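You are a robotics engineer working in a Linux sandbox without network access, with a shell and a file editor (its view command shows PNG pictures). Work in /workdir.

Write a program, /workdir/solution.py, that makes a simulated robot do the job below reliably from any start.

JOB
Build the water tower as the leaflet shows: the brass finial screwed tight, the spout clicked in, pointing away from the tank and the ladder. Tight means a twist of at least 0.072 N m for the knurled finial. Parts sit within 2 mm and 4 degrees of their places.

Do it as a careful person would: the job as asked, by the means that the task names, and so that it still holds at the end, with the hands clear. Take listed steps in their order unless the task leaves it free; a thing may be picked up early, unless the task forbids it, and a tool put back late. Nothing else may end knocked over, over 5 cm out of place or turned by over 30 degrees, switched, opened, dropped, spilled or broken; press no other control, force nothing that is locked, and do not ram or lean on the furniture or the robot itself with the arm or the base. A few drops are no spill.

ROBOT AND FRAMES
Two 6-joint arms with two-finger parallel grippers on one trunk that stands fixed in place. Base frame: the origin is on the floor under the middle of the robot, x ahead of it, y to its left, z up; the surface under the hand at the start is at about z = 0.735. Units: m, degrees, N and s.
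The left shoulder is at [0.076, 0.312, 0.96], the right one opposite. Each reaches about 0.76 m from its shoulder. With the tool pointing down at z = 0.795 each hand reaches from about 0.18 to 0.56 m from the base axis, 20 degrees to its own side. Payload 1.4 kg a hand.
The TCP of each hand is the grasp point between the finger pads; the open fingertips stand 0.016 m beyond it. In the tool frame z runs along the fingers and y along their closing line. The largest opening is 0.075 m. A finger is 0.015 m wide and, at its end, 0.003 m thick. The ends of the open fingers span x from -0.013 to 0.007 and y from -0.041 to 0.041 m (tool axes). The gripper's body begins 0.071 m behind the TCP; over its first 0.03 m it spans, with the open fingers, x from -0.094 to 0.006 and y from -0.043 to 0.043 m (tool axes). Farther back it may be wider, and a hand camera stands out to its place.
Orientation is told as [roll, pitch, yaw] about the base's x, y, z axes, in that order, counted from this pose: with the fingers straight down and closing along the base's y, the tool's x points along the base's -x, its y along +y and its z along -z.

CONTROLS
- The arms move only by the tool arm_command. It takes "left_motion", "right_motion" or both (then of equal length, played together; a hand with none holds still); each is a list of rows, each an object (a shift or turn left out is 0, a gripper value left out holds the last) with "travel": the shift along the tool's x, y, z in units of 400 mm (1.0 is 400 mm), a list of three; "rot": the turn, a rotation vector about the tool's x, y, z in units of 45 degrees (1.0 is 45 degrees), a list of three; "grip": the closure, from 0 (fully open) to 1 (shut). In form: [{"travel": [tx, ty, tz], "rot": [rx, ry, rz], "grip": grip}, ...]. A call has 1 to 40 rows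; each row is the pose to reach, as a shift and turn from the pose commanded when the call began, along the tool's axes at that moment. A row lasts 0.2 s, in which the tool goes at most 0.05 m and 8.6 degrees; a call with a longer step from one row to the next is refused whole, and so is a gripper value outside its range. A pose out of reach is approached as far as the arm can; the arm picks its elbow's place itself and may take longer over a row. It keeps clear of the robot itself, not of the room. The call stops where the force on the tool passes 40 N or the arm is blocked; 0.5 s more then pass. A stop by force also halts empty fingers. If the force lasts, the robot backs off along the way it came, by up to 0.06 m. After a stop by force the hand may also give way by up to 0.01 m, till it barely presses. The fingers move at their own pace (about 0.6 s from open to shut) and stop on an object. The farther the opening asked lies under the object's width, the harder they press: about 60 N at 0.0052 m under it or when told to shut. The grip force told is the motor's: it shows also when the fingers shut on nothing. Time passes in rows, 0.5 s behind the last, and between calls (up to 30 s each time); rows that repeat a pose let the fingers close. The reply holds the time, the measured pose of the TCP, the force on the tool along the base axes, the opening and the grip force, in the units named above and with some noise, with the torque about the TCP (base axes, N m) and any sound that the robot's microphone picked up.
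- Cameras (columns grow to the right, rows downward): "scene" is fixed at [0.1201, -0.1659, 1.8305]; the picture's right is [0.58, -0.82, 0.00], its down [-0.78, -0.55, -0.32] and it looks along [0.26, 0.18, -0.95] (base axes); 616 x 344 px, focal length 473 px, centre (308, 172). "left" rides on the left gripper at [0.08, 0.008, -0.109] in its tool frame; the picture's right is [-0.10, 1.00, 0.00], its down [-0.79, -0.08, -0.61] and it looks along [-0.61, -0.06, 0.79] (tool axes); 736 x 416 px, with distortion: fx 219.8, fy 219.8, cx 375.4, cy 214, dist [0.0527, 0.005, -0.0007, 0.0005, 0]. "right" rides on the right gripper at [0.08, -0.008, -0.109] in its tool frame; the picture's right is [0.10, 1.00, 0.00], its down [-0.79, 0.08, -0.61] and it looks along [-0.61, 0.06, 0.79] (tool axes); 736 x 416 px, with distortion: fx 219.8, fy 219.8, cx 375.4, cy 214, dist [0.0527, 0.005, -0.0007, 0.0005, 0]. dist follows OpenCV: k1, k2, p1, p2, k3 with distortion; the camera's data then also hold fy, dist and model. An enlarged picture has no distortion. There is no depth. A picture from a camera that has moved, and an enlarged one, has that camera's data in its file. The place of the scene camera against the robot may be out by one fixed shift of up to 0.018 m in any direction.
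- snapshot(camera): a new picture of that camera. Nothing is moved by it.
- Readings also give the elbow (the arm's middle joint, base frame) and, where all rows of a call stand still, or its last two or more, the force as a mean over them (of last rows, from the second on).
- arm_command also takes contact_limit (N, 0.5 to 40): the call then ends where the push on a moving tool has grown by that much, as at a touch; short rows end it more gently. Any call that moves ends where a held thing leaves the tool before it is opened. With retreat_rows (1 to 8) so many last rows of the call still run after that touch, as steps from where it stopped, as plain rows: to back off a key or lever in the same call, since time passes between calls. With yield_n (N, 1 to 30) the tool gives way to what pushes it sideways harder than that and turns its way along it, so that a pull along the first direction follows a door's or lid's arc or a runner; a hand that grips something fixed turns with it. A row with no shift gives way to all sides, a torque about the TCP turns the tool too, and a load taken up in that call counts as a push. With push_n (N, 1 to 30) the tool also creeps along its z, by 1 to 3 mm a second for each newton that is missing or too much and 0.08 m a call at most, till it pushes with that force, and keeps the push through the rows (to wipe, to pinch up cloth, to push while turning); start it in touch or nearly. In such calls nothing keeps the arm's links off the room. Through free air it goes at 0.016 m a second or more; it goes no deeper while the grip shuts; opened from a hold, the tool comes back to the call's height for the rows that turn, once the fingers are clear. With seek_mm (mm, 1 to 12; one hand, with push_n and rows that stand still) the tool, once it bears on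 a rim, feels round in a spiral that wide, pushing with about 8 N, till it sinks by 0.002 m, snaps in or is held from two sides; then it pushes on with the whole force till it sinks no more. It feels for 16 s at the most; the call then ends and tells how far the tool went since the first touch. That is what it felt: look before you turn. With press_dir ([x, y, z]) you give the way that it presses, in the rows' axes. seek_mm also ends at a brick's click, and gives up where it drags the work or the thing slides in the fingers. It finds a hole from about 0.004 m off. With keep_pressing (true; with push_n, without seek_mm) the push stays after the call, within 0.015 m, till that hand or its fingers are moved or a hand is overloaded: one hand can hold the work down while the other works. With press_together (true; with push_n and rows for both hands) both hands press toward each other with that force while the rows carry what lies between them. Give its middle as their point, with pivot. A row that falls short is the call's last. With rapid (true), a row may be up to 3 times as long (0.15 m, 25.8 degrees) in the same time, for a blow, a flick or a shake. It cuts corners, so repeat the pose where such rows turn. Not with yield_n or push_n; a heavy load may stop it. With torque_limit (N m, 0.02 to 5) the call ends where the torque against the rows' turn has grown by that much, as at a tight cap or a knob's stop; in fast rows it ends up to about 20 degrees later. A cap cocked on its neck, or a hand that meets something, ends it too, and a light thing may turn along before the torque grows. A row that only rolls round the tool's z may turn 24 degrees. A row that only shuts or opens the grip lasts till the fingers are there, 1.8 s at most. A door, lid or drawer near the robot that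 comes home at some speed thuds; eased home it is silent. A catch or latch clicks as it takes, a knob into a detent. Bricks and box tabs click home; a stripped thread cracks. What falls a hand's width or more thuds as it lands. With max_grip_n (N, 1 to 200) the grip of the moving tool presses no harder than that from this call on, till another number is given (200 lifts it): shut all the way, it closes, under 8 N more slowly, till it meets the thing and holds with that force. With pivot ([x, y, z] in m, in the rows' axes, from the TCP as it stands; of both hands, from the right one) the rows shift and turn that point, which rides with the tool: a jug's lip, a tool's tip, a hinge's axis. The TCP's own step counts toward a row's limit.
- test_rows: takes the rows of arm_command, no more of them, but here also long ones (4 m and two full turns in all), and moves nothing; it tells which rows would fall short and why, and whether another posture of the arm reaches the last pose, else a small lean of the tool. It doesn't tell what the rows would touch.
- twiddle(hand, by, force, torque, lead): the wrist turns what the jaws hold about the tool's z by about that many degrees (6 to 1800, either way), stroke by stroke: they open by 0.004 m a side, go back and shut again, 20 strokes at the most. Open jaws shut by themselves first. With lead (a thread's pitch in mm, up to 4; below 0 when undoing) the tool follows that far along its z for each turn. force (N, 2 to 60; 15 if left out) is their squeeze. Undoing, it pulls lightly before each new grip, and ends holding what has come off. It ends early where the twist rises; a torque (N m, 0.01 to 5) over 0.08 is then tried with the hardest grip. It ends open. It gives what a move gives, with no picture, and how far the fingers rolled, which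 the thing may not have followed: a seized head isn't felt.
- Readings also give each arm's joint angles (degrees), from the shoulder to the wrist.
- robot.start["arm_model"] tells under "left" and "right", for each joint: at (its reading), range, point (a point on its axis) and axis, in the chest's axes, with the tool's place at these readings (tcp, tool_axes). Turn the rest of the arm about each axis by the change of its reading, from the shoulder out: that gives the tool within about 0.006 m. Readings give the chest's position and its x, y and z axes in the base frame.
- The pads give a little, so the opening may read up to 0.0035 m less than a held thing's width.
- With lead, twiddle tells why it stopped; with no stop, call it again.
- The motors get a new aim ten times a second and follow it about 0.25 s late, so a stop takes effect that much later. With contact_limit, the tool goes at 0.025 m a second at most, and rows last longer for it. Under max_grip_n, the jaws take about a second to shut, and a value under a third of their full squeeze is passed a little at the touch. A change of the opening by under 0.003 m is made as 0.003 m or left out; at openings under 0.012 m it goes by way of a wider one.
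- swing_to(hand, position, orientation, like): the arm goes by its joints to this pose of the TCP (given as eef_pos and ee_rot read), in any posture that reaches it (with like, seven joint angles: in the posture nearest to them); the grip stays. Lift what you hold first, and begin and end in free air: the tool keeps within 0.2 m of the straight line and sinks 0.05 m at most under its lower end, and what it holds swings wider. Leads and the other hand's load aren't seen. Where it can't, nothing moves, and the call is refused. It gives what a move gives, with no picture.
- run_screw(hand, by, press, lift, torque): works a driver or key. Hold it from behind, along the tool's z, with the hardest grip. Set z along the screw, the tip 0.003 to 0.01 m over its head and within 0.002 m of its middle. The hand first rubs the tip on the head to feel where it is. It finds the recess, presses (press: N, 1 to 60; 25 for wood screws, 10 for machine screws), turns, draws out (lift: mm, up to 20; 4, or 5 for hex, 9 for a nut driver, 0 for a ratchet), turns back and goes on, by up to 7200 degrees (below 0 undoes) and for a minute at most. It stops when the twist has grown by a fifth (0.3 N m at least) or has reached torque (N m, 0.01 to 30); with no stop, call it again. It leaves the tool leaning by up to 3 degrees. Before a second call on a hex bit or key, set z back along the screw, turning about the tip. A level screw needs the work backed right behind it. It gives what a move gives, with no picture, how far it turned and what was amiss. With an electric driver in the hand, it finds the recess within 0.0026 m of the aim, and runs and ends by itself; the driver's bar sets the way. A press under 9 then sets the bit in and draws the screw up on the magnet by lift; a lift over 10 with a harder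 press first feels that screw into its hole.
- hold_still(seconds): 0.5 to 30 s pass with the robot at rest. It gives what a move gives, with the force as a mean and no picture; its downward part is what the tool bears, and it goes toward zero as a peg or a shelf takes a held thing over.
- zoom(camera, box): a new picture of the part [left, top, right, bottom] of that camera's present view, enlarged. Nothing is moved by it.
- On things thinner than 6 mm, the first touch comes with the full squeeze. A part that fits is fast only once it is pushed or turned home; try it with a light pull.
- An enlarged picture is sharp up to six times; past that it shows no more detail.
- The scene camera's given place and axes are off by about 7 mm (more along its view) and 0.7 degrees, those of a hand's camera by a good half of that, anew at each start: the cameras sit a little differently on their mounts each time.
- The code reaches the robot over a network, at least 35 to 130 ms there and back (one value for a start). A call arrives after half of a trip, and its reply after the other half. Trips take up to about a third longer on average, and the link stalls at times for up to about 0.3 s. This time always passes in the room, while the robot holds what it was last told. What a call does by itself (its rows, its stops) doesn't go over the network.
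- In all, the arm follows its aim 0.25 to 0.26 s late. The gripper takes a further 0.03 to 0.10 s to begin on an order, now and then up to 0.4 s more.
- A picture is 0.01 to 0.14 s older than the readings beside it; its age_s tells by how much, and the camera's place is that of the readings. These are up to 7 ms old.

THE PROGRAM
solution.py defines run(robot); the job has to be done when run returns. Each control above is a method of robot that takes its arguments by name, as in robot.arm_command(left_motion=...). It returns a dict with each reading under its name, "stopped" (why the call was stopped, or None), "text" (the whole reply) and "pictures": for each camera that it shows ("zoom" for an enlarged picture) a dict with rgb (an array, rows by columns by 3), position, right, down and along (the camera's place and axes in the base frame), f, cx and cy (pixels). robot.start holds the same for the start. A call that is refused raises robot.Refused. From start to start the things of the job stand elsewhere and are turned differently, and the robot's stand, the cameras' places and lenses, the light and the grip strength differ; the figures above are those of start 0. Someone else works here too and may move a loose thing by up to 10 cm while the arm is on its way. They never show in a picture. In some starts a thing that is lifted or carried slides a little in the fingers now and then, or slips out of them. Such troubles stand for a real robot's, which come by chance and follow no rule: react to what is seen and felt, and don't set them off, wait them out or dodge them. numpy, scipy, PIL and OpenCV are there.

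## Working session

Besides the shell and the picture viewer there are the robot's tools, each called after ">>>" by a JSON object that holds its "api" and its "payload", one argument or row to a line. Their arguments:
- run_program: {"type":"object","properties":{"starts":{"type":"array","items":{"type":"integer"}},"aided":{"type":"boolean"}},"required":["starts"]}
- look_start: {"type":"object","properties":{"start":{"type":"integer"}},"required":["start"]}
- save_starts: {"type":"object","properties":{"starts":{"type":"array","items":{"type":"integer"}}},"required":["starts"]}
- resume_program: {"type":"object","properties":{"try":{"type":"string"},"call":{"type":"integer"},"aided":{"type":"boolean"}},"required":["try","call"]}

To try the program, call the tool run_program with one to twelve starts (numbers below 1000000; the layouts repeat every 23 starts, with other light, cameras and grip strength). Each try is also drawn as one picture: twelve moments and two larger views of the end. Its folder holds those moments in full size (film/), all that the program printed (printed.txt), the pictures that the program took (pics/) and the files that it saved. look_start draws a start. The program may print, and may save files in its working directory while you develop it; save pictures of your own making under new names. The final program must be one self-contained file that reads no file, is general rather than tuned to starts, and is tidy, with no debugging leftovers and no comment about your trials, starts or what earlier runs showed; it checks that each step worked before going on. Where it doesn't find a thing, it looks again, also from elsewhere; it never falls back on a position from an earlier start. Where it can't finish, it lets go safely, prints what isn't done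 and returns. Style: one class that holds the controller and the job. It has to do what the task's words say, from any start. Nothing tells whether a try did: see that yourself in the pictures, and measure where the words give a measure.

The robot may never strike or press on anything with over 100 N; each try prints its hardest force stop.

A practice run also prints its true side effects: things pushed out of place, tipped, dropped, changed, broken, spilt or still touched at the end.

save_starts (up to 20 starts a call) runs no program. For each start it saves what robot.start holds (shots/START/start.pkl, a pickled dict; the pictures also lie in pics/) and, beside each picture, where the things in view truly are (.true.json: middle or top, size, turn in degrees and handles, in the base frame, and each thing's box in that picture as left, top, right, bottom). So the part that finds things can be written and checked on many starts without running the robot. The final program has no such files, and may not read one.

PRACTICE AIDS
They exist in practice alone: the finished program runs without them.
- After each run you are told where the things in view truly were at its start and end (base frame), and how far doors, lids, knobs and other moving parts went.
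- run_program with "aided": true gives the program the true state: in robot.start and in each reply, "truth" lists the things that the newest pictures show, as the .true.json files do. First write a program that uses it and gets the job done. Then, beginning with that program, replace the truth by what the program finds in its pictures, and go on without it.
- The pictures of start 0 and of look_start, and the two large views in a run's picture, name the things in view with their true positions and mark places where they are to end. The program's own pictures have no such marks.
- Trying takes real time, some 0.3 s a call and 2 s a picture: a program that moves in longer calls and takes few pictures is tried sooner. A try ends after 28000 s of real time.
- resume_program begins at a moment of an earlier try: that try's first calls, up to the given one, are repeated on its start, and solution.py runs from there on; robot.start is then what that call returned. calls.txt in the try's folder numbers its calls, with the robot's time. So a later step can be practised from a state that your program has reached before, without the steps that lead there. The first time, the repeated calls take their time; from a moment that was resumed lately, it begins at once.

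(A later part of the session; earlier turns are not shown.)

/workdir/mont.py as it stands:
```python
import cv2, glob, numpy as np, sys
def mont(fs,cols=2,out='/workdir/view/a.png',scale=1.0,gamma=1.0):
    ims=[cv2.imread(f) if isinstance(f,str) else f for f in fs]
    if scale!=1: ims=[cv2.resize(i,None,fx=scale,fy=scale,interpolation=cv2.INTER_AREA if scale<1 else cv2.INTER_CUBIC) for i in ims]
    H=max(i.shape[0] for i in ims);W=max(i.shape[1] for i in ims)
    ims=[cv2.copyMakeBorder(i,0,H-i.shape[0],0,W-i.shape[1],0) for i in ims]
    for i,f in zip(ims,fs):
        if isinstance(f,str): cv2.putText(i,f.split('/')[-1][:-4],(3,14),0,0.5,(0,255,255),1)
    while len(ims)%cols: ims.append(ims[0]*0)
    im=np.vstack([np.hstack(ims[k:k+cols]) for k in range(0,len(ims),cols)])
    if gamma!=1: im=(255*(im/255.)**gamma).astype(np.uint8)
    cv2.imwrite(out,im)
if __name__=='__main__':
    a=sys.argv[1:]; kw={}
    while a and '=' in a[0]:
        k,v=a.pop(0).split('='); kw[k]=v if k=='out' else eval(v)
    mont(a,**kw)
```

View /workdir/view/a.png

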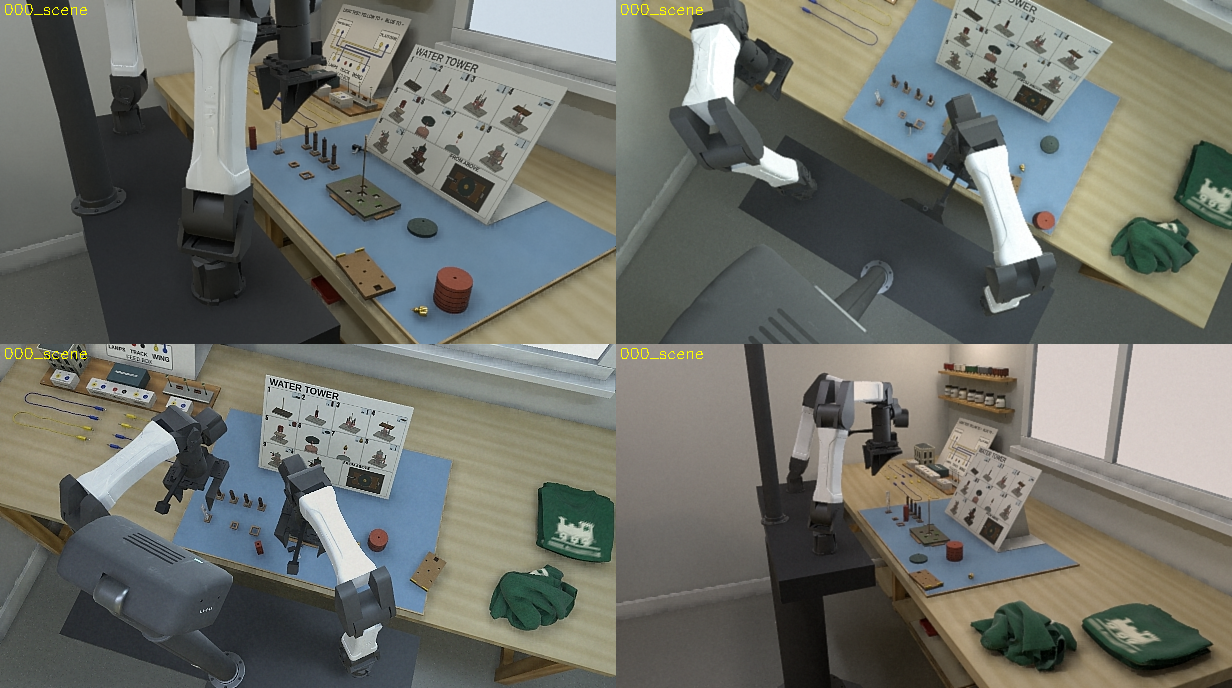

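>>> {"api": "run_program", "payload": {
  "starts": [2,3,5,12]
}}

```text
start 2: the program ran to its end; ended at 1354 s after 747 calls; force stops 0; side effects: none; picture: runs/020_start2/film.png
truly, at the start (base frame, m): boarded pipe shaft middle [0.38, -0.02, 0.775], turned -45.0 degrees; timber leg middle [0.54, 0.17, 0.778], turned -90.0 degrees; timber leg middle [0.54, 0.125, 0.778], turned -90.0 degrees; timber leg middle [0.54, 0.08, 0.778], turned -90.0 degrees; timber leg middle [0.54, 0.035, 0.778], turned -90.0 degrees; plank deck middle [0.417, -0.286, 0.751], turned 88.0 degrees; stave tank middle [0.506, -0.426, 0.769], turned 150.0 degrees; conical roof middle [0.607, -0.4, 0.754], turned 136.0 degrees; ladder middle [0.46, 0.18, 0.79], turned -90.0 degrees; knurled finial middle [0.624, -0.314, 0.751], turned 103.0 degrees; filler spout middle [0.627, -0.017, 0.75], turned -109.0 degrees; blue lead middle [0.64, 0.422, 0.737]; green club t-shirt middle [0.484, -0.78, 0.765], its own corners (two of the hem, then the upper outer ends) [[0.406, -0.759, 0.737], [0.473, -0.809, 0.74], [0.471, -0.866, 0.736], [0.429, -0.691, 0.736]], the middle of its top edge [0.582, -0.805, 0.744], 18% lying open; blue plug middle [0.62, 0.575, 0.741], turned -180.0 degrees
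truly, at the end (base frame, m): boarded pipe shaft middle [0.515, -0.119, 0.783], turned -91.0 degrees; timber leg middle [0.494, -0.142, 0.786], turned 0.0 degrees; timber leg middle [0.494, -0.096, 0.786], turned -90.0 degrees; timber leg middle [0.536, -0.142, 0.786], turned 0.0 degrees; timber leg middle [0.536, -0.096, 0.786], turned 180.0 degrees; plank deck middle [0.515, -0.119, 0.821], turned -91.0 degrees; stave tank middle [0.514, -0.12, 0.848], turned 163.0 degrees; conical roof middle [0.607, -0.4, 0.754], turned 136.0 degrees; ladder middle [0.46, 0.18, 0.79], turned -90.0 degrees; knurled finial middle [0.621, -0.315, 0.751], turned -167.0 degrees; filler spout middle [0.627, -0.017, 0.75], turned -109.0 degrees; blue lead middle [0.64, 0.422, 0.737]; yellow lead middle [0.725, 0.421, 0.737]; tower base middle [0.515, -0.119, 0.822], turned -90.0 degrees; blue plug middle [0.62, 0.575, 0.741], turned -180.0 degrees; blue project board middle [0.61, -0.12, 0.742], turned -90.0 degrees
[543] tank Setback: the tank is not to be seen
[584] tank Setback: the tank is not to be seen
[625] tank Setback: the tank is not to be seen
[665] tank Setback: the tank is not to be seen
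[706] tank Setback: the tank is not to be seen
[747] tank Traceback (most recent call last):
  File "/workdir/debug.py", line 67, in advance
    try: super().advance(part)
         ~~~~~~~~~~~~~~~^^^^^^
  File "<all>", line 1854, in advance
    raise RuntimeError(f"the {part.kind.name} is not to be seen")
RuntimeError: the tank is not to be seen

During handling of the above exception, another exception occurred:

Traceback (most recent call last):
  File "/workdir/debug.py", line 76, in install
    try: super().install(part)
         ~~~~~~~~~~~~~~~^^^^^^
  File "/workdir/debug.py", line 71, in advance
    if s.setbacks>LIMIT[0]: raise KeyError('too many setbacks: '+str(e))
                            ^^^^^^^^^^^^^^^^^^^^^^^^^^^^^^^^^^^^^^^^^^^^
KeyError: 'too many setbacks: the tank is not to be seen'
shaft:2m/3t@129 leg:5m/2t@206 leg:2m/1t@248 leg:5m/3t@348 leg:2m/1t@392 deck:2m/0t@454 tank:7m/0t@747
end calls 747 pics 310 clock 1353.7 O [ 0.501 -0.12   0.744]
shaft*(-0.1,0.1,7.6;t0.1,y0.1) leg*(21.2,22.9,8.0;t0.1,y-90.6) leg*(21.1,-22.8,8.0;t0.0,y89.6) leg*(-21.0,22.8,8.1;t0.0,y0.5) leg*(-21.0,-23.0,8.0;t0.1,y89.7) deck*(0.3,0.4,70.0;t0.1,y-0.4) tank? roof(92.0,-281.2,3.0;t0.5,y-0.6) finial(114.1,-208.0,6.9;t89.6,y-77.1) ladder(-55.0,300.0,0.0;t0.0,y0.0) spout(128.8,79.8,6.6;t89.4,y28.7)

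start 3: the program ran to its end; ended at 207 s after 138 calls; force stops 0; side effects: none; picture: runs/020_start3/film.png
truly, at the start (base frame, m): boarded pipe shaft middle [0.353, 0.251, 0.775], turned 65.0 degrees; timber leg middle [0.54, 0.27, 0.778], turned -90.0 degrees; timber leg middle [0.54, 0.225, 0.778], turned -90.0 degrees; timber leg middle [0.54, 0.18, 0.778], turned -90.0 degrees; timber leg middle [0.54, 0.135, 0.778], turned -90.0 degrees; plank deck middle [0.426, -0.171, 0.751], turned 38.0 degrees; stave tank middle [0.4, -0.287, 0.769], turned -9.0 degrees; conical roof middle [0.587, -0.295, 0.754], turned -105.0 degrees; ladder middle [0.46, 0.28, 0.79], turned -90.0 degrees; knurled finial middle [0.497, -0.279, 0.751], turned -115.0 degrees; filler spout middle [0.37, 0.155, 0.75], turned 156.0 degrees; tower base middle [0.515, -0.02, 0.822], turned -90.0 degrees; green club t-shirt middle [0.484, -0.68, 0.765], its own corners (two of the hem, then the upper outer ends) [[0.406, -0.659, 0.737], [0.472, -0.709, 0.74], [0.471, -0.766, 0.736], [0.429, -0.591, 0.736]], the middle of its top edge [0.582, -0.705, 0.744], 18% lying open; blue project board middle [0.61, -0.02, 0.742], turned -90.0 degrees
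truly, at the end (base frame, m): boarded pipe shaft middle [0.514, -0.019, 0.783], turned 0.0 degrees; timber leg middle [0.54, 0.27, 0.778], turned -90.0 degrees; timber leg middle [0.54, 0.225, 0.778], turned -90.0 degrees; timber leg middle [0.54, 0.18, 0.778], turned -90.0 degrees; timber leg middle [0.568, 0.135, 0.752], turned -90.0 degrees; plank deck middle [0.426, -0.171, 0.751], turned 38.0 degrees; stave tank middle [0.4, -0.287, 0.769], turned -9.0 degrees; conical roof middle [0.587, -0.295, 0.754], turned -105.0 degrees; ladder middle [0.46, 0.28, 0.79], turned -90.0 degrees; knurled finial middle [0.495, -0.278, 0.751], turned 154.0 degrees; filler spout middle [0.37, 0.155, 0.75], turned 156.0 degrees; tower base middle [0.514, -0.019, 0.822], turned -90.0 degrees; blue project board middle [0.61, -0.02, 0.742], turned -90.0 degrees; water tower leaflet middle [0.767, -0.02, 0.877], turned -90.0 degrees; green club t-shirt middle [0.484, -0.68, 0.765], its own corners (two of the hem, then the upper outer ends) [[0.406, -0.659, 0.737], [0.472, -0.709, 0.74], [0.471, -0.766, 0.736], [0.429, -0.591, 0.736]], the middle of its top edge [0.582, -0.705, 0.744], 18% lying open
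[138] leg Setback: no way to grasp the leg
[138] leg Setback: no way to grasp the leg
[138] leg Setback: no way to grasp the leg
[138] leg Setback: no way to grasp the leg
[138] leg Setback: no way to grasp the leg
[138] leg Traceback (most recent call last):
  File "<all>", line 1477, in plan
    return self.plan(part, relays=True)
           ~~~~~~~~~^^^^^^^^^^^^^^^^^^^
  File "/workdir/debug.py", line 59, in plan
    t=time.time(); r=super().plan(part,relays)
                     ~~~~~~~~~~~~^^^^^^^^^^^^^
  File "<all>", line 1479, in plan
    raise RuntimeError(f"no way to grasp the {part_kind.name}")
RuntimeError: no way to grasp the leg

During handling of the above exception, another exception occurred:

Traceback (most recent call last):
  File "/workdir/debug.py", line 76, in install
    try: super().install(part)
         ~~~~~~~~~~~~~~~^^^^^^
  File "/workdir/debug.py", line 71, in advance
    if s.setbacks>LIMIT[0]: raise KeyError('too many setbacks: '+str(e))
                            ^^^^^^^^^^^^^^^^^^^^^^^^^^^^^^^^^^^^^^^^^^^^
KeyError: 'too many setbacks: no way to grasp the leg'
shaft:2m/1t@123 leg:7m/0t@138
end calls 138 pics 59 clock 206.0 O [ 0.501 -0.012  0.744]
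shaft*(-0.1,0.2,7.6;t0.1,y0.3) leg(20.1,155.3,12.4;t97.4,y175.0) leg(25.0,200.0,0.0;t0.0,y0.0) leg(25.0,245.0,0.0;t0.0,y0.0) leg(25.0,290.0,0.0;t0.0,y0.0) deck(-91.4,-152.2,3.3;t0.2,y127.6) tank(-118.2,-268.3,1.1;t0.9,y0.6) roof(69.3,-277.5,2.7;t0.4,y0.5) finial(-14.2,-250.2,8.1;t90.7,y-114.7) ladder(-55.0,300.0,0.0;t0.0,y0.0) spout(-168.1,160.4,6.4;t89.9,y173.9)

start 5: the program ran to its end; ended at 920 s after 539 calls; force stops 0; side effects: tower shaft is still touched; picture: runs/020_start5/film.png
truly, at the start (base frame, m): boarded pipe shaft middle [0.518, 0.135, 0.775], turned -101.0 degrees; timber leg middle [0.44, 0.27, 0.778], turned -90.0 degrees; timber leg middle [0.44, 0.225, 0.778], turned -90.0 degrees; timber leg middle [0.44, 0.18, 0.778], turned -90.0 degrees; timber leg middle [0.44, 0.135, 0.778], turned -90.0 degrees; plank deck middle [0.548, -0.301, 0.751], turned -43.0 degrees; stave tank middle [0.302, -0.251, 0.769], turned -53.0 degrees; conical roof middle [0.414, -0.331, 0.754], turned -51.0 degrees; ladder middle [0.36, 0.28, 0.79], turned -90.0 degrees; knurled finial middle [0.478, -0.179, 0.751], turned 22.0 degrees; filler spout middle [0.495, 0.226, 0.75], turned -85.0 degrees; green club t-shirt middle [0.384, -0.68, 0.765], its own corners (two of the hem, then the upper outer ends) [[0.306, -0.659, 0.737], [0.372, -0.709, 0.74], [0.371, -0.766, 0.736], [0.329, -0.591, 0.736]], the middle of its top edge [0.482, -0.705, 0.744], 18% lying open; tower base middle [0.415, -0.02, 0.822], turned -90.0 degrees; blue project board middle [0.51, -0.02, 0.742], turned -90.0 degrees; blue lead middle [0.54, 0.521, 0.737]
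truly, at the end (base frame, m): boarded pipe shaft middle [0.417, -0.02, 0.79], turned 0.0 degrees; timber leg middle [0.44, 0.27, 0.778], turned -90.0 degrees; timber leg middle [0.44, 0.225, 0.778], turned -90.0 degrees; timber leg middle [0.44, 0.18, 0.778], turned -90.0 degrees; timber leg middle [0.44, 0.135, 0.778], turned -91.0 degrees; plank deck middle [0.548, -0.301, 0.751], turned -43.0 degrees; conical roof middle [0.414, -0.331, 0.754], turned -51.0 degrees; knurled finial middle [0.478, -0.176, 0.751], turned 112.0 degrees; filler spout middle [0.495, 0.227, 0.75], turned -85.0 degrees; tower base middle [0.415, 0.022, 0.825], turned -90.0 degrees; blue project board middle [0.51, -0.02, 0.742], turned -90.0 degrees; water tower leaflet middle [0.667, -0.02, 0.877], turned -90.0 degrees
[87] shaft Setback: the left hand was stopped: out of reach
[539] shaft Setback: the shaft does not go into its socket
Traceback (most recent call last):
  File "/workdir/debug.py", line 86, in drive
    if not p.fitted: b.install(p)
                     ~~~~~~~~~^^^
  File "/workdir/debug.py", line 76, in install
    try: super().install(part)
         ~~~~~~~~~~~~~~~^^^^^^
RuntimeError: the shaft could not be fitted
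shaft:30m/12t@539
end calls 539 pics 239 clock 920.2 O [ 0.435 -0.03   0.744]
shaft(1.2,7.6,0.9;t2.0,y-1.6) leg(25.0,155.0,0.0;t0.0,y0.0) leg(25.0,200.0,0.0;t0.0,y0.0) leg(25.0,245.0,0.0;t0.0,y0.0) leg(25.0,290.0,0.0;t0.0,y0.0) deck(133.2,-282.6,2.8;t0.3,y46.9) tank(-114.3,-232.9,-0.0;t1.7,y-1.1) roof(-0.8,-313.1,2.8;t0.3,y-0.1) finial(53.3,-166.6,6.7;t89.6,y-157.9) ladder(-55.0,300.0,0.0;t0.0,y0.0) spout(104.7,234.4,8.1;t90.5,y119.9)

start 12: the program ran to its end; ended at 1943 s after 1297 calls; force stops 0; side effects: none; picture: runs/020_start12/film.png
truly, at the start (base frame, m): boarded pipe shaft middle [0.384, 0.255, 0.775], turned 33.0 degrees; timber leg middle [0.49, 0.17, 0.778], turned -90.0 degrees; timber leg middle [0.49, 0.125, 0.778], turned -90.0 degrees; timber leg middle [0.49, 0.08, 0.778], turned -90.0 degrees; timber leg middle [0.49, 0.035, 0.778], turned -90.0 degrees; plank deck middle [0.335, -0.465, 0.751], turned 116.0 degrees; stave tank middle [0.502, -0.346, 0.769], turned 113.0 degrees; conical roof middle [0.548, -0.437, 0.754], turned 38.0 degrees; ladder middle [0.41, 0.18, 0.79], turned -90.0 degrees; knurled finial middle [0.314, -0.367, 0.751], turned -79.0 degrees; filler spout middle [0.351, 0.052, 0.75], turned 148.0 degrees; tower base middle [0.465, -0.12, 0.822], turned -90.0 degrees; blue project board middle [0.56, -0.12, 0.742], turned -90.0 degrees; blue plug middle [0.57, 0.574, 0.741], turned 180.0 degrees; blue lead middle [0.59, 0.421, 0.737]; water tower leaflet middle [0.717, -0.12, 0.877], turned -90.0 degrees
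truly, at the end (base frame, m): boarded pipe shaft middle [0.465, -0.12, 0.783], turned 91.0 degrees; timber leg middle [0.444, -0.143, 0.786], turned 1.0 degrees; timber leg middle [0.444, -0.097, 0.786], turned 180.0 degrees; timber leg middle [0.486, -0.143, 0.786], turned 1.0 degrees; timber leg middle [0.486, -0.097, 0.786], turned 180.0 degrees; plank deck middle [0.465, -0.12, 0.821], turned -91.0 degrees; stave tank middle [0.465, -0.12, 0.848], turned 109.0 degrees; conical roof middle [0.465, -0.121, 0.883], turned 79.0 degrees; ladder middle [0.41, 0.18, 0.79], turned -90.0 degrees; knurled finial middle [0.465, -0.12, 0.905], turned -171.0 degrees; filler spout middle [0.352, 0.052, 0.75], turned 148.0 degrees; tower base middle [0.465, -0.12, 0.822], turned -89.0 degrees; blue project board middle [0.56, -0.12, 0.742], turned -90.0 degrees; water tower leaflet middle [0.717, -0.12, 0.877], turned -90.0 degrees; blue plug middle [0.57, 0.574, 0.741], turned 180.0 degrees; blue lead middle [0.59, 0.421, 0.737]
Traceback (most recent call last):
  File "/workdir/debug.py", line 86, in drive
    if not p.fitted: b.install(p)
                     ~~~~~~~~~^^^
  File "/workdir/debug.py", line 76, in install
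    try: super().install(part)
         ~~~~~~~~~~~~~~~^^^^^^
RuntimeError: the finial could not be fitted
shaft:7m/3t@173 leg:2m/1t@209 leg:2m/2t@257 leg:2m/3t@312 leg:2m/1t@346 deck:3m/0t@424 tank:2m/0t@481 roof:2m/0t@521 finial:30m/0t@1297
end calls 1297 pics 379 clock 1943.0 O [ 0.477 -0.138  0.744]
shaft*(0.1,0.0,7.5;t0.1,y89.2) leg*(21.0,22.7,8.0;t0.0,y-90.0) leg*(21.3,-23.1,8.0;t0.1,y89.7) leg*(-21.0,22.7,7.9;t0.1,y-90.7) leg*(-21.0,-23.3,8.0;t0.1,y89.7) deck*(0.5,0.5,69.9;t0.0,y0.2) tank*(0.7,-0.1,78.8;t0.5,y0.5) roof*(0.5,0.6,128.9;t0.1,y45.5) finial(1.0,3.0,147.7;t0.4,y0.1) ladder(-55.0,300.0,0.0;t0.0,y0.0) spout(-139.5,161.1,7.4;t90.1,y-26.9)
```

```bash
cd /workdir; echo START5; awk -F'[][]' '$2>=78 && $2<=100' runs/020_start5/log.txt | cut -c1-200; echo START3; awk -F'[][]' '$2>=123' runs/020_start3/log.txt | cut -c1-200 | head -24
```

```text
START5
[78] lower l n2 lag [-0.7  0.8  1.9 -0.1 -0.4  0.1] F [-0.2  0.3  1.4] w17.6 part (-0.6,0.4,141.1;t0.3,y89.9)
[79] lower l n2 lag [-1.1 -0.7  1.2 -0.  -0.2 -0. ] F [0.6 0.7 0.8] w17.6 part (-1.0,-1.1,135.9;t0.3,y89.8)
[80] lower l n3 lag [-1.3  0.5  0.9 -0.  -0.3  0.1] F [-2.2  1.8  1.4] w17.6 part (-1.2,0.1,126.7;t0.3,y89.9)
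[81] lower l n3 lag [-0.7  1.3  0.1 -0.1 -0.4  0.1] F [ 0.7 -1.6  0.8] w17.6 part (-0.5,0.9,116.8;t0.3,y89.9)
[82] lower l n3 lag [-0.2  1.3  1.6 -0.1 -0.4  0.2] F [-2.   2.9  0.7] w17.6 part (-0.1,0.8,109.3;t0.3,y90.0)
[83] lower l n3 lag [-1.5  0.1  1.4 -0.  -0.3  0.1] F [-0.2 -0.8  2.7] w17.6 part (-1.5,-0.1,100.1;t0.3,y89.9)
[84] lower l n3 lag [ 0.4  0.5  1.9 -0.1 -0.4  0.1] F [-0.9  1.   1.7] w17.6 part (0.5,0.1,91.5;t0.3,y89.9)
[85] lower l n3 lag [-0.   0.1  2.4 -0.1 -0.4  0.1] F [1.7 0.3 1.6] w17.6 part (0.1,-0.2,83.1;t0.3,y89.9)
[86] lower l n3 lag [-0.6 -0.   2.  -0.1 -0.3  0.1] F [0.7 0.4 1.3] w17.6 part (-0.6,-0.3,73.7;t0.3,y89.9)
[87] lower l n3 lag [0. 0. 0. 0. 0. 0.] F [-0.2  0.5  1.9] w17.6 part (-0.5,0.7,67.0;t0.3,y89.9)
[87] SETBACK shaft the left hand was stopped: out of reach ['advance', 'put', 'set_down', 'enter', 'slide_down', 'lower', 'glide', 'play', 'play']
[88] set_jaws l n1 lag [ 0.2 -0.5  0.7 -0.1 -0.   0. ] F [-1.4  2.8  0.6] w25.6 tcp [ -4.2  -0.1 107.1]
[89] release l n3 lag [ 1.7 -1.2 -0.8  0.   0.2 -0.3] F [ 2.8 -4.1 -1.9] w25.6 tcp [ -9.6  -0.9 119. ]
[90] release l n4 lag [ 1.1 -1.8 -2.7  0.2  0.2 -0.3] F [ 0.7 -0.7 -2.3] w25.6 tcp [-24.   -1.4 143.7]
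[91]   fit register 0.78/347 [-0.1 -0.2  0.2  0.  -0.1 -0. ] sd [0.3 0.6 0.5 0.1 0.  0.1]
[92]   fit register 0.77/244 [-1.9 -1.7  1.1  0.3 -0.   0.1] sd [0.6 0.1 0.3 0.  0.2 0.1]
[92]   fit refit 0.31/402 [ 1.8 -2.7 -1.4  4.9  1.9 -0.6] sd [0.  0.1 0.  0.1 0.1 0.3]
[93]   fit look 0.76/404 [ 0.1 -0.1  0.2  0.   0.1  0. ] sd [0.3 0.3 0.4 0.  0.1 0.1]
[94]   fit identify 0.51/176 [ 0.1 -0.1 -0.5  0.2  2.1  7.6] sd [1.3 0.1 0.6 0.1 0.8 0.7]
[94]   fit identify 0.50/179 [  2.3   0.3   1.   -0.    0.3 -17.2] sd [1.3 0.1 0.6 0.1 0.7 0.6]
[94]   fit identify 0.51/177 [ 2.5 -0.4 -0.2  0.5  2.2 22.4] sd [1.3 0.1 0.6 0.1 0.7 0.7]
[94]   fit identify 0.51/177 [ 0.6 -0.1  0.4  0.   0.1 -1.2] sd [1.3 0.1 0.6 0.1 0.7 0.6]
[94]   fit identify 0.54/136 [ 2.5 -2.   1.5 -0.9 -3.7  9.9] sd [1.5 0.1 0.7 0.1 0.4 0.5]
[95]   fit identify 0.51/175 [ 1.6 -0.  -0.7  0.1  1.5  6.8] sd [1.3 0.1 0.6 0.1 0.8 0.5]
[95]   fit identify 0.50/180 [-0.6  0.2  0.5  0.   0.5 -2. ] sd [1.2 0.1 0.6 0.1 0.7 0.5]
[95]   fit identify 0.51/177 [ -1.1   0.2   0.3   0.    0.2 -16.3] sd [1.3 0.1 0.6 0.1 0.7 0.6]
[95]   fit identify 0.51/177 [ 3.3 -0.3 -0.1  0.3  1.7 22.7] sd [1.3 0.1 0.6 0.1 0.8 0.6]
[95]   fit identify 0.53/136 [ 2.8 -2.5  1.6 -0.9 -3.7  9.9] sd [1.5 0.2 0.7 0.1 0.4 0.5]
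[96] travel l n30 lag [ 3.1 -0.4 -2.5  0.2  0.3  0.3] F [ 0.9 -0.4 -1. ] w25.6 tcp [-157.3  478.3  251.8]
[97] travel r n19 lag [-1.4  0.8  0.6 -0.   0.2  0.7] F [ 2.6  2.9 -0.1] w74.9 tcp [-119.7  -41.3  137.5]
[98]   fit look 0.76/418 [-0.4  0.5  0.7 -0.1  0.1  0.1] sd [0.4 0.4 0.5 0.  0.1 0.1]
[99]   fit identify 0.60/141 [-2.6 -0.3  1.2  0.  -0.3  8.5] sd [1.3 0.4 0.8 0.2 0.7 1.4]
[99]   fit identify 0.30/187 [-4.  -1.2 -0.6 -0.2  1.3 10.6] sd [1.2 0.4 0.8 0.2 0.6 0.3]
[99]   fit identify 0.55/136 [-6.8 -1.5 -0.7 -0.  -0.2 11.4] sd [1.2 0.4 0.8 0.3 0.7 1.3]
[99]   fit identify 0.53/184 [-0.9 -0.   0.3  0.7 -2.8 -7.1] sd [1.2 0.4 0.8 0.2 0.5 0.3]
[99]   fit identify 0.52/139 [-4.3  4.2 -0.5 -0.3  0.5 -9.9] sd [1.3 0.4 0.8 0.2 0.5 0.6]
[99] PLAN shaft left take az-112/t50 (21.3,6.2,1.2;t0.3,y68.5) w18 1.8s
[100] travel r n21 lag [-0.4 -1.   1.2  0.1  0.  -0.6] F [ 1.3 -0.5  0.8] w74.9 tcp [-162.4 -435.9  257.8]
START3
[123]   fit register 0.93/428 [-0.4  0.8 -0.   0.   0.  -0.1] sd [0.3 0.4 0.3 0.1 0.1 0.1]
[123]   fit refit 0.94/322 [-0.1  0.3 -0.4 -0.1 -0.   0.3] sd [0.1 0.1 0.1 0.2 0.2 0.7]
[123] PLAN leg left take az0/t45 (25.0,155.0,0.0;t0.0,y0.0) w8 1.8s
[124] travel r n28 lag [ 0.3 -0.  -3.8  0.3 -0.2 -0.3] F [-1.1  2.5 -0.7] w25.2 tcp [-264.8 -453.2  258.7]
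[125] set_jaws l n1 lag [ 1.   0.1  0.8 -0.   0.   0.1] F [0.  0.  0.9] w15.1 tcp [ -6.1 132.2 162.6]
[126] travel l n24 lag [-0.9 -1.1  0.7 -0.1  0.1 -0.3] F [1. 0. 2.] w15.1 tcp [  0.6 153.9  81.4]
[128]   fit look 0.82/856 [ 0.2  2.9  0.9  0.2 -0.  -0.4] sd [0.1 0.2 0.2 0.  0.1 0.1]
[128]   fit refit 0.83/225 [ 2.8 -0.1 -0.3 -0.1 -1.8 -0. ] sd [0.6 0.  0.2 0.1 0.5 0.5]
[129] pick l n4 lag [ 0.8  0.   0.6 -0.1  0.3  0.2] F [ 0.7 -1.1  1.6] w15.1 tcp [ 16.2 155.   53. ]
[130] pick l n4 lag [-1.2  0.9  0.4 -0.1  0.3  0.1] F [-3.6  1.7  1.9] w15.1 tcp [ 20.1 155.8  40.1]
[131]   fit look 0.94/388 [ 0.9  1.2  0.4 -0.   0.1  0.4] sd [0.1 0.2 0.2 0.  0.1 0.1]
[131]   fit refit 0.16/176 [ 1.7  1.7  1.3 -0.4 -0.1 -0.5] sd [0.4 0.1 0.1 0.1 0.3 0.6]
[132] pick l n6 lag [ 1.2 -0.2 -0.8 -0.4 -0.2 -0.5] F [ 4.9 -0.2 -1. ] w15.1 tcp [  4.7 154.7  79.2]
[133]   fit look 0.81/436 [-1.  -1.  -0.  -0.1 -0.2 -0.5] sd [0.2 0.3 0.2 0.  0.1 0.1]
[134] travel l n10 lag [ 1.8  0.9  2.4  0.1 -0.3 -0.4] F [-5.1  2.9  0. ] w15.1 tcp [-27.6 122.7 138.8]
[135]   fit look 0.78/440 [ 0.7  0.5  0.2 -0.1  0.3 -0.1] sd [0.3 0.3 0.3 0.  0.1 0.1]
[136]   fit identify 0.18/191 [ 4.1  0.3  0.9 -0.1  0.6  3.8] sd [1.5 1.3 0.6 0.8 0.9 2. ]
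[136]   fit identify 0.33/183 [ 4.5  3.   2.2  0.5  6.2 -8.3] sd [1.6 1.4 0.7 0.3 0.9 0.7]
[136]   fit identify 0.12/190 [-1.1 -0.  -0.5 -1.   0.2  9. ] sd [1.5 1.3 0.7 0.9 0.7 1.1]
[136]   fit identify 0.16/190 [-4.1 -3.  -1.8  1.4 -0.6 -0.6] sd [1.5 1.3 0.7 0.9 0.6 0.9]
[136]   fit identify 0.16/189 [ 3.7  0.6  1.1 -1.7 -0.4 -4.4] sd [1.6 1.3 0.7 0.5 0.8 1.2]
[137]   fit identify 0.10/265 [-4.4 -0.4 -0.7  0.2  1.   4.3] sd [1.1 1.2 0.8 0.3 0.7 0.3]
[137]   fit identify 0.04/246 [ 5.9  0.5  1.4  2.6 -1.8 -6. ] sd [1.1 1.2 0.8 0.3 0.8 0.3]
[137]   fit identify 0.09/203 [-7.2  1.3 -0.7  0.5  0.3  5.6] sd [1.1 1.3 0.8 0.3 0.8 0.3]
```

```bash
cd /workdir; ls runs/020_start3/fits | grep -E "^01(2[3-9]|3[0-8])" | head -20; ls runs/020_start3/pics | tail -32 | grep png | tr '\n' ' '; python3 mont.py cols=2 runs/020_start3/fits/0128*refit.jpg runs/020_start3/fits/0131*refit.jpg runs/020_start3/pics/127_left.png runs/020_start3/pics/135_left.png
```

```text
0123_037_register.jpg
0123_038_refit.jpg
0123_039_refit.jpg
0128_040_refit.jpg
0131_041_refit.jpg
0138_042_identify.jpg
096_zoom.png 101_zoom.png 102_zoom.png 130_zoom.png 131_zoom.png 140_zoom.png 145_zoom.png 146_zoom.png 151_left.png 152_zoom.png 156_zoom.png 158_left.png 160_left.png 161_zoom.png 162_zoom.png 163_zoom.png [ WARN:0@0.018] global loadsave.cpp:275 findDecoder imread_('runs/020_start3/pics/127_left.png'): can't open/read file: check file path/integrity
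[ WARN:0@0.018] global loadsave.cpp:275 findDecoder imread_('runs/020_start3/pics/135_left.png'): can't open/read file: check file path/integrity
Traceback (most recent call last):
  File "/workdir/mont.py", line 17, in <module>
    mont(a,**kw)
    ~~~~^^^^^^^^
  File "/workdir/mont.py", line 5, in mont
    H=max(i.shape[0] for i in ims);W=max(i.shape[1] for i in ims)
  File "/workdir/mont.py", line 5, in <genexpr>
    H=max(i.shape[0] for i in ims);W=max(i.shape[1] for i in ims)
          ^^^^^^^
AttributeError: 'NoneType' object has no attribute 'shape'
```

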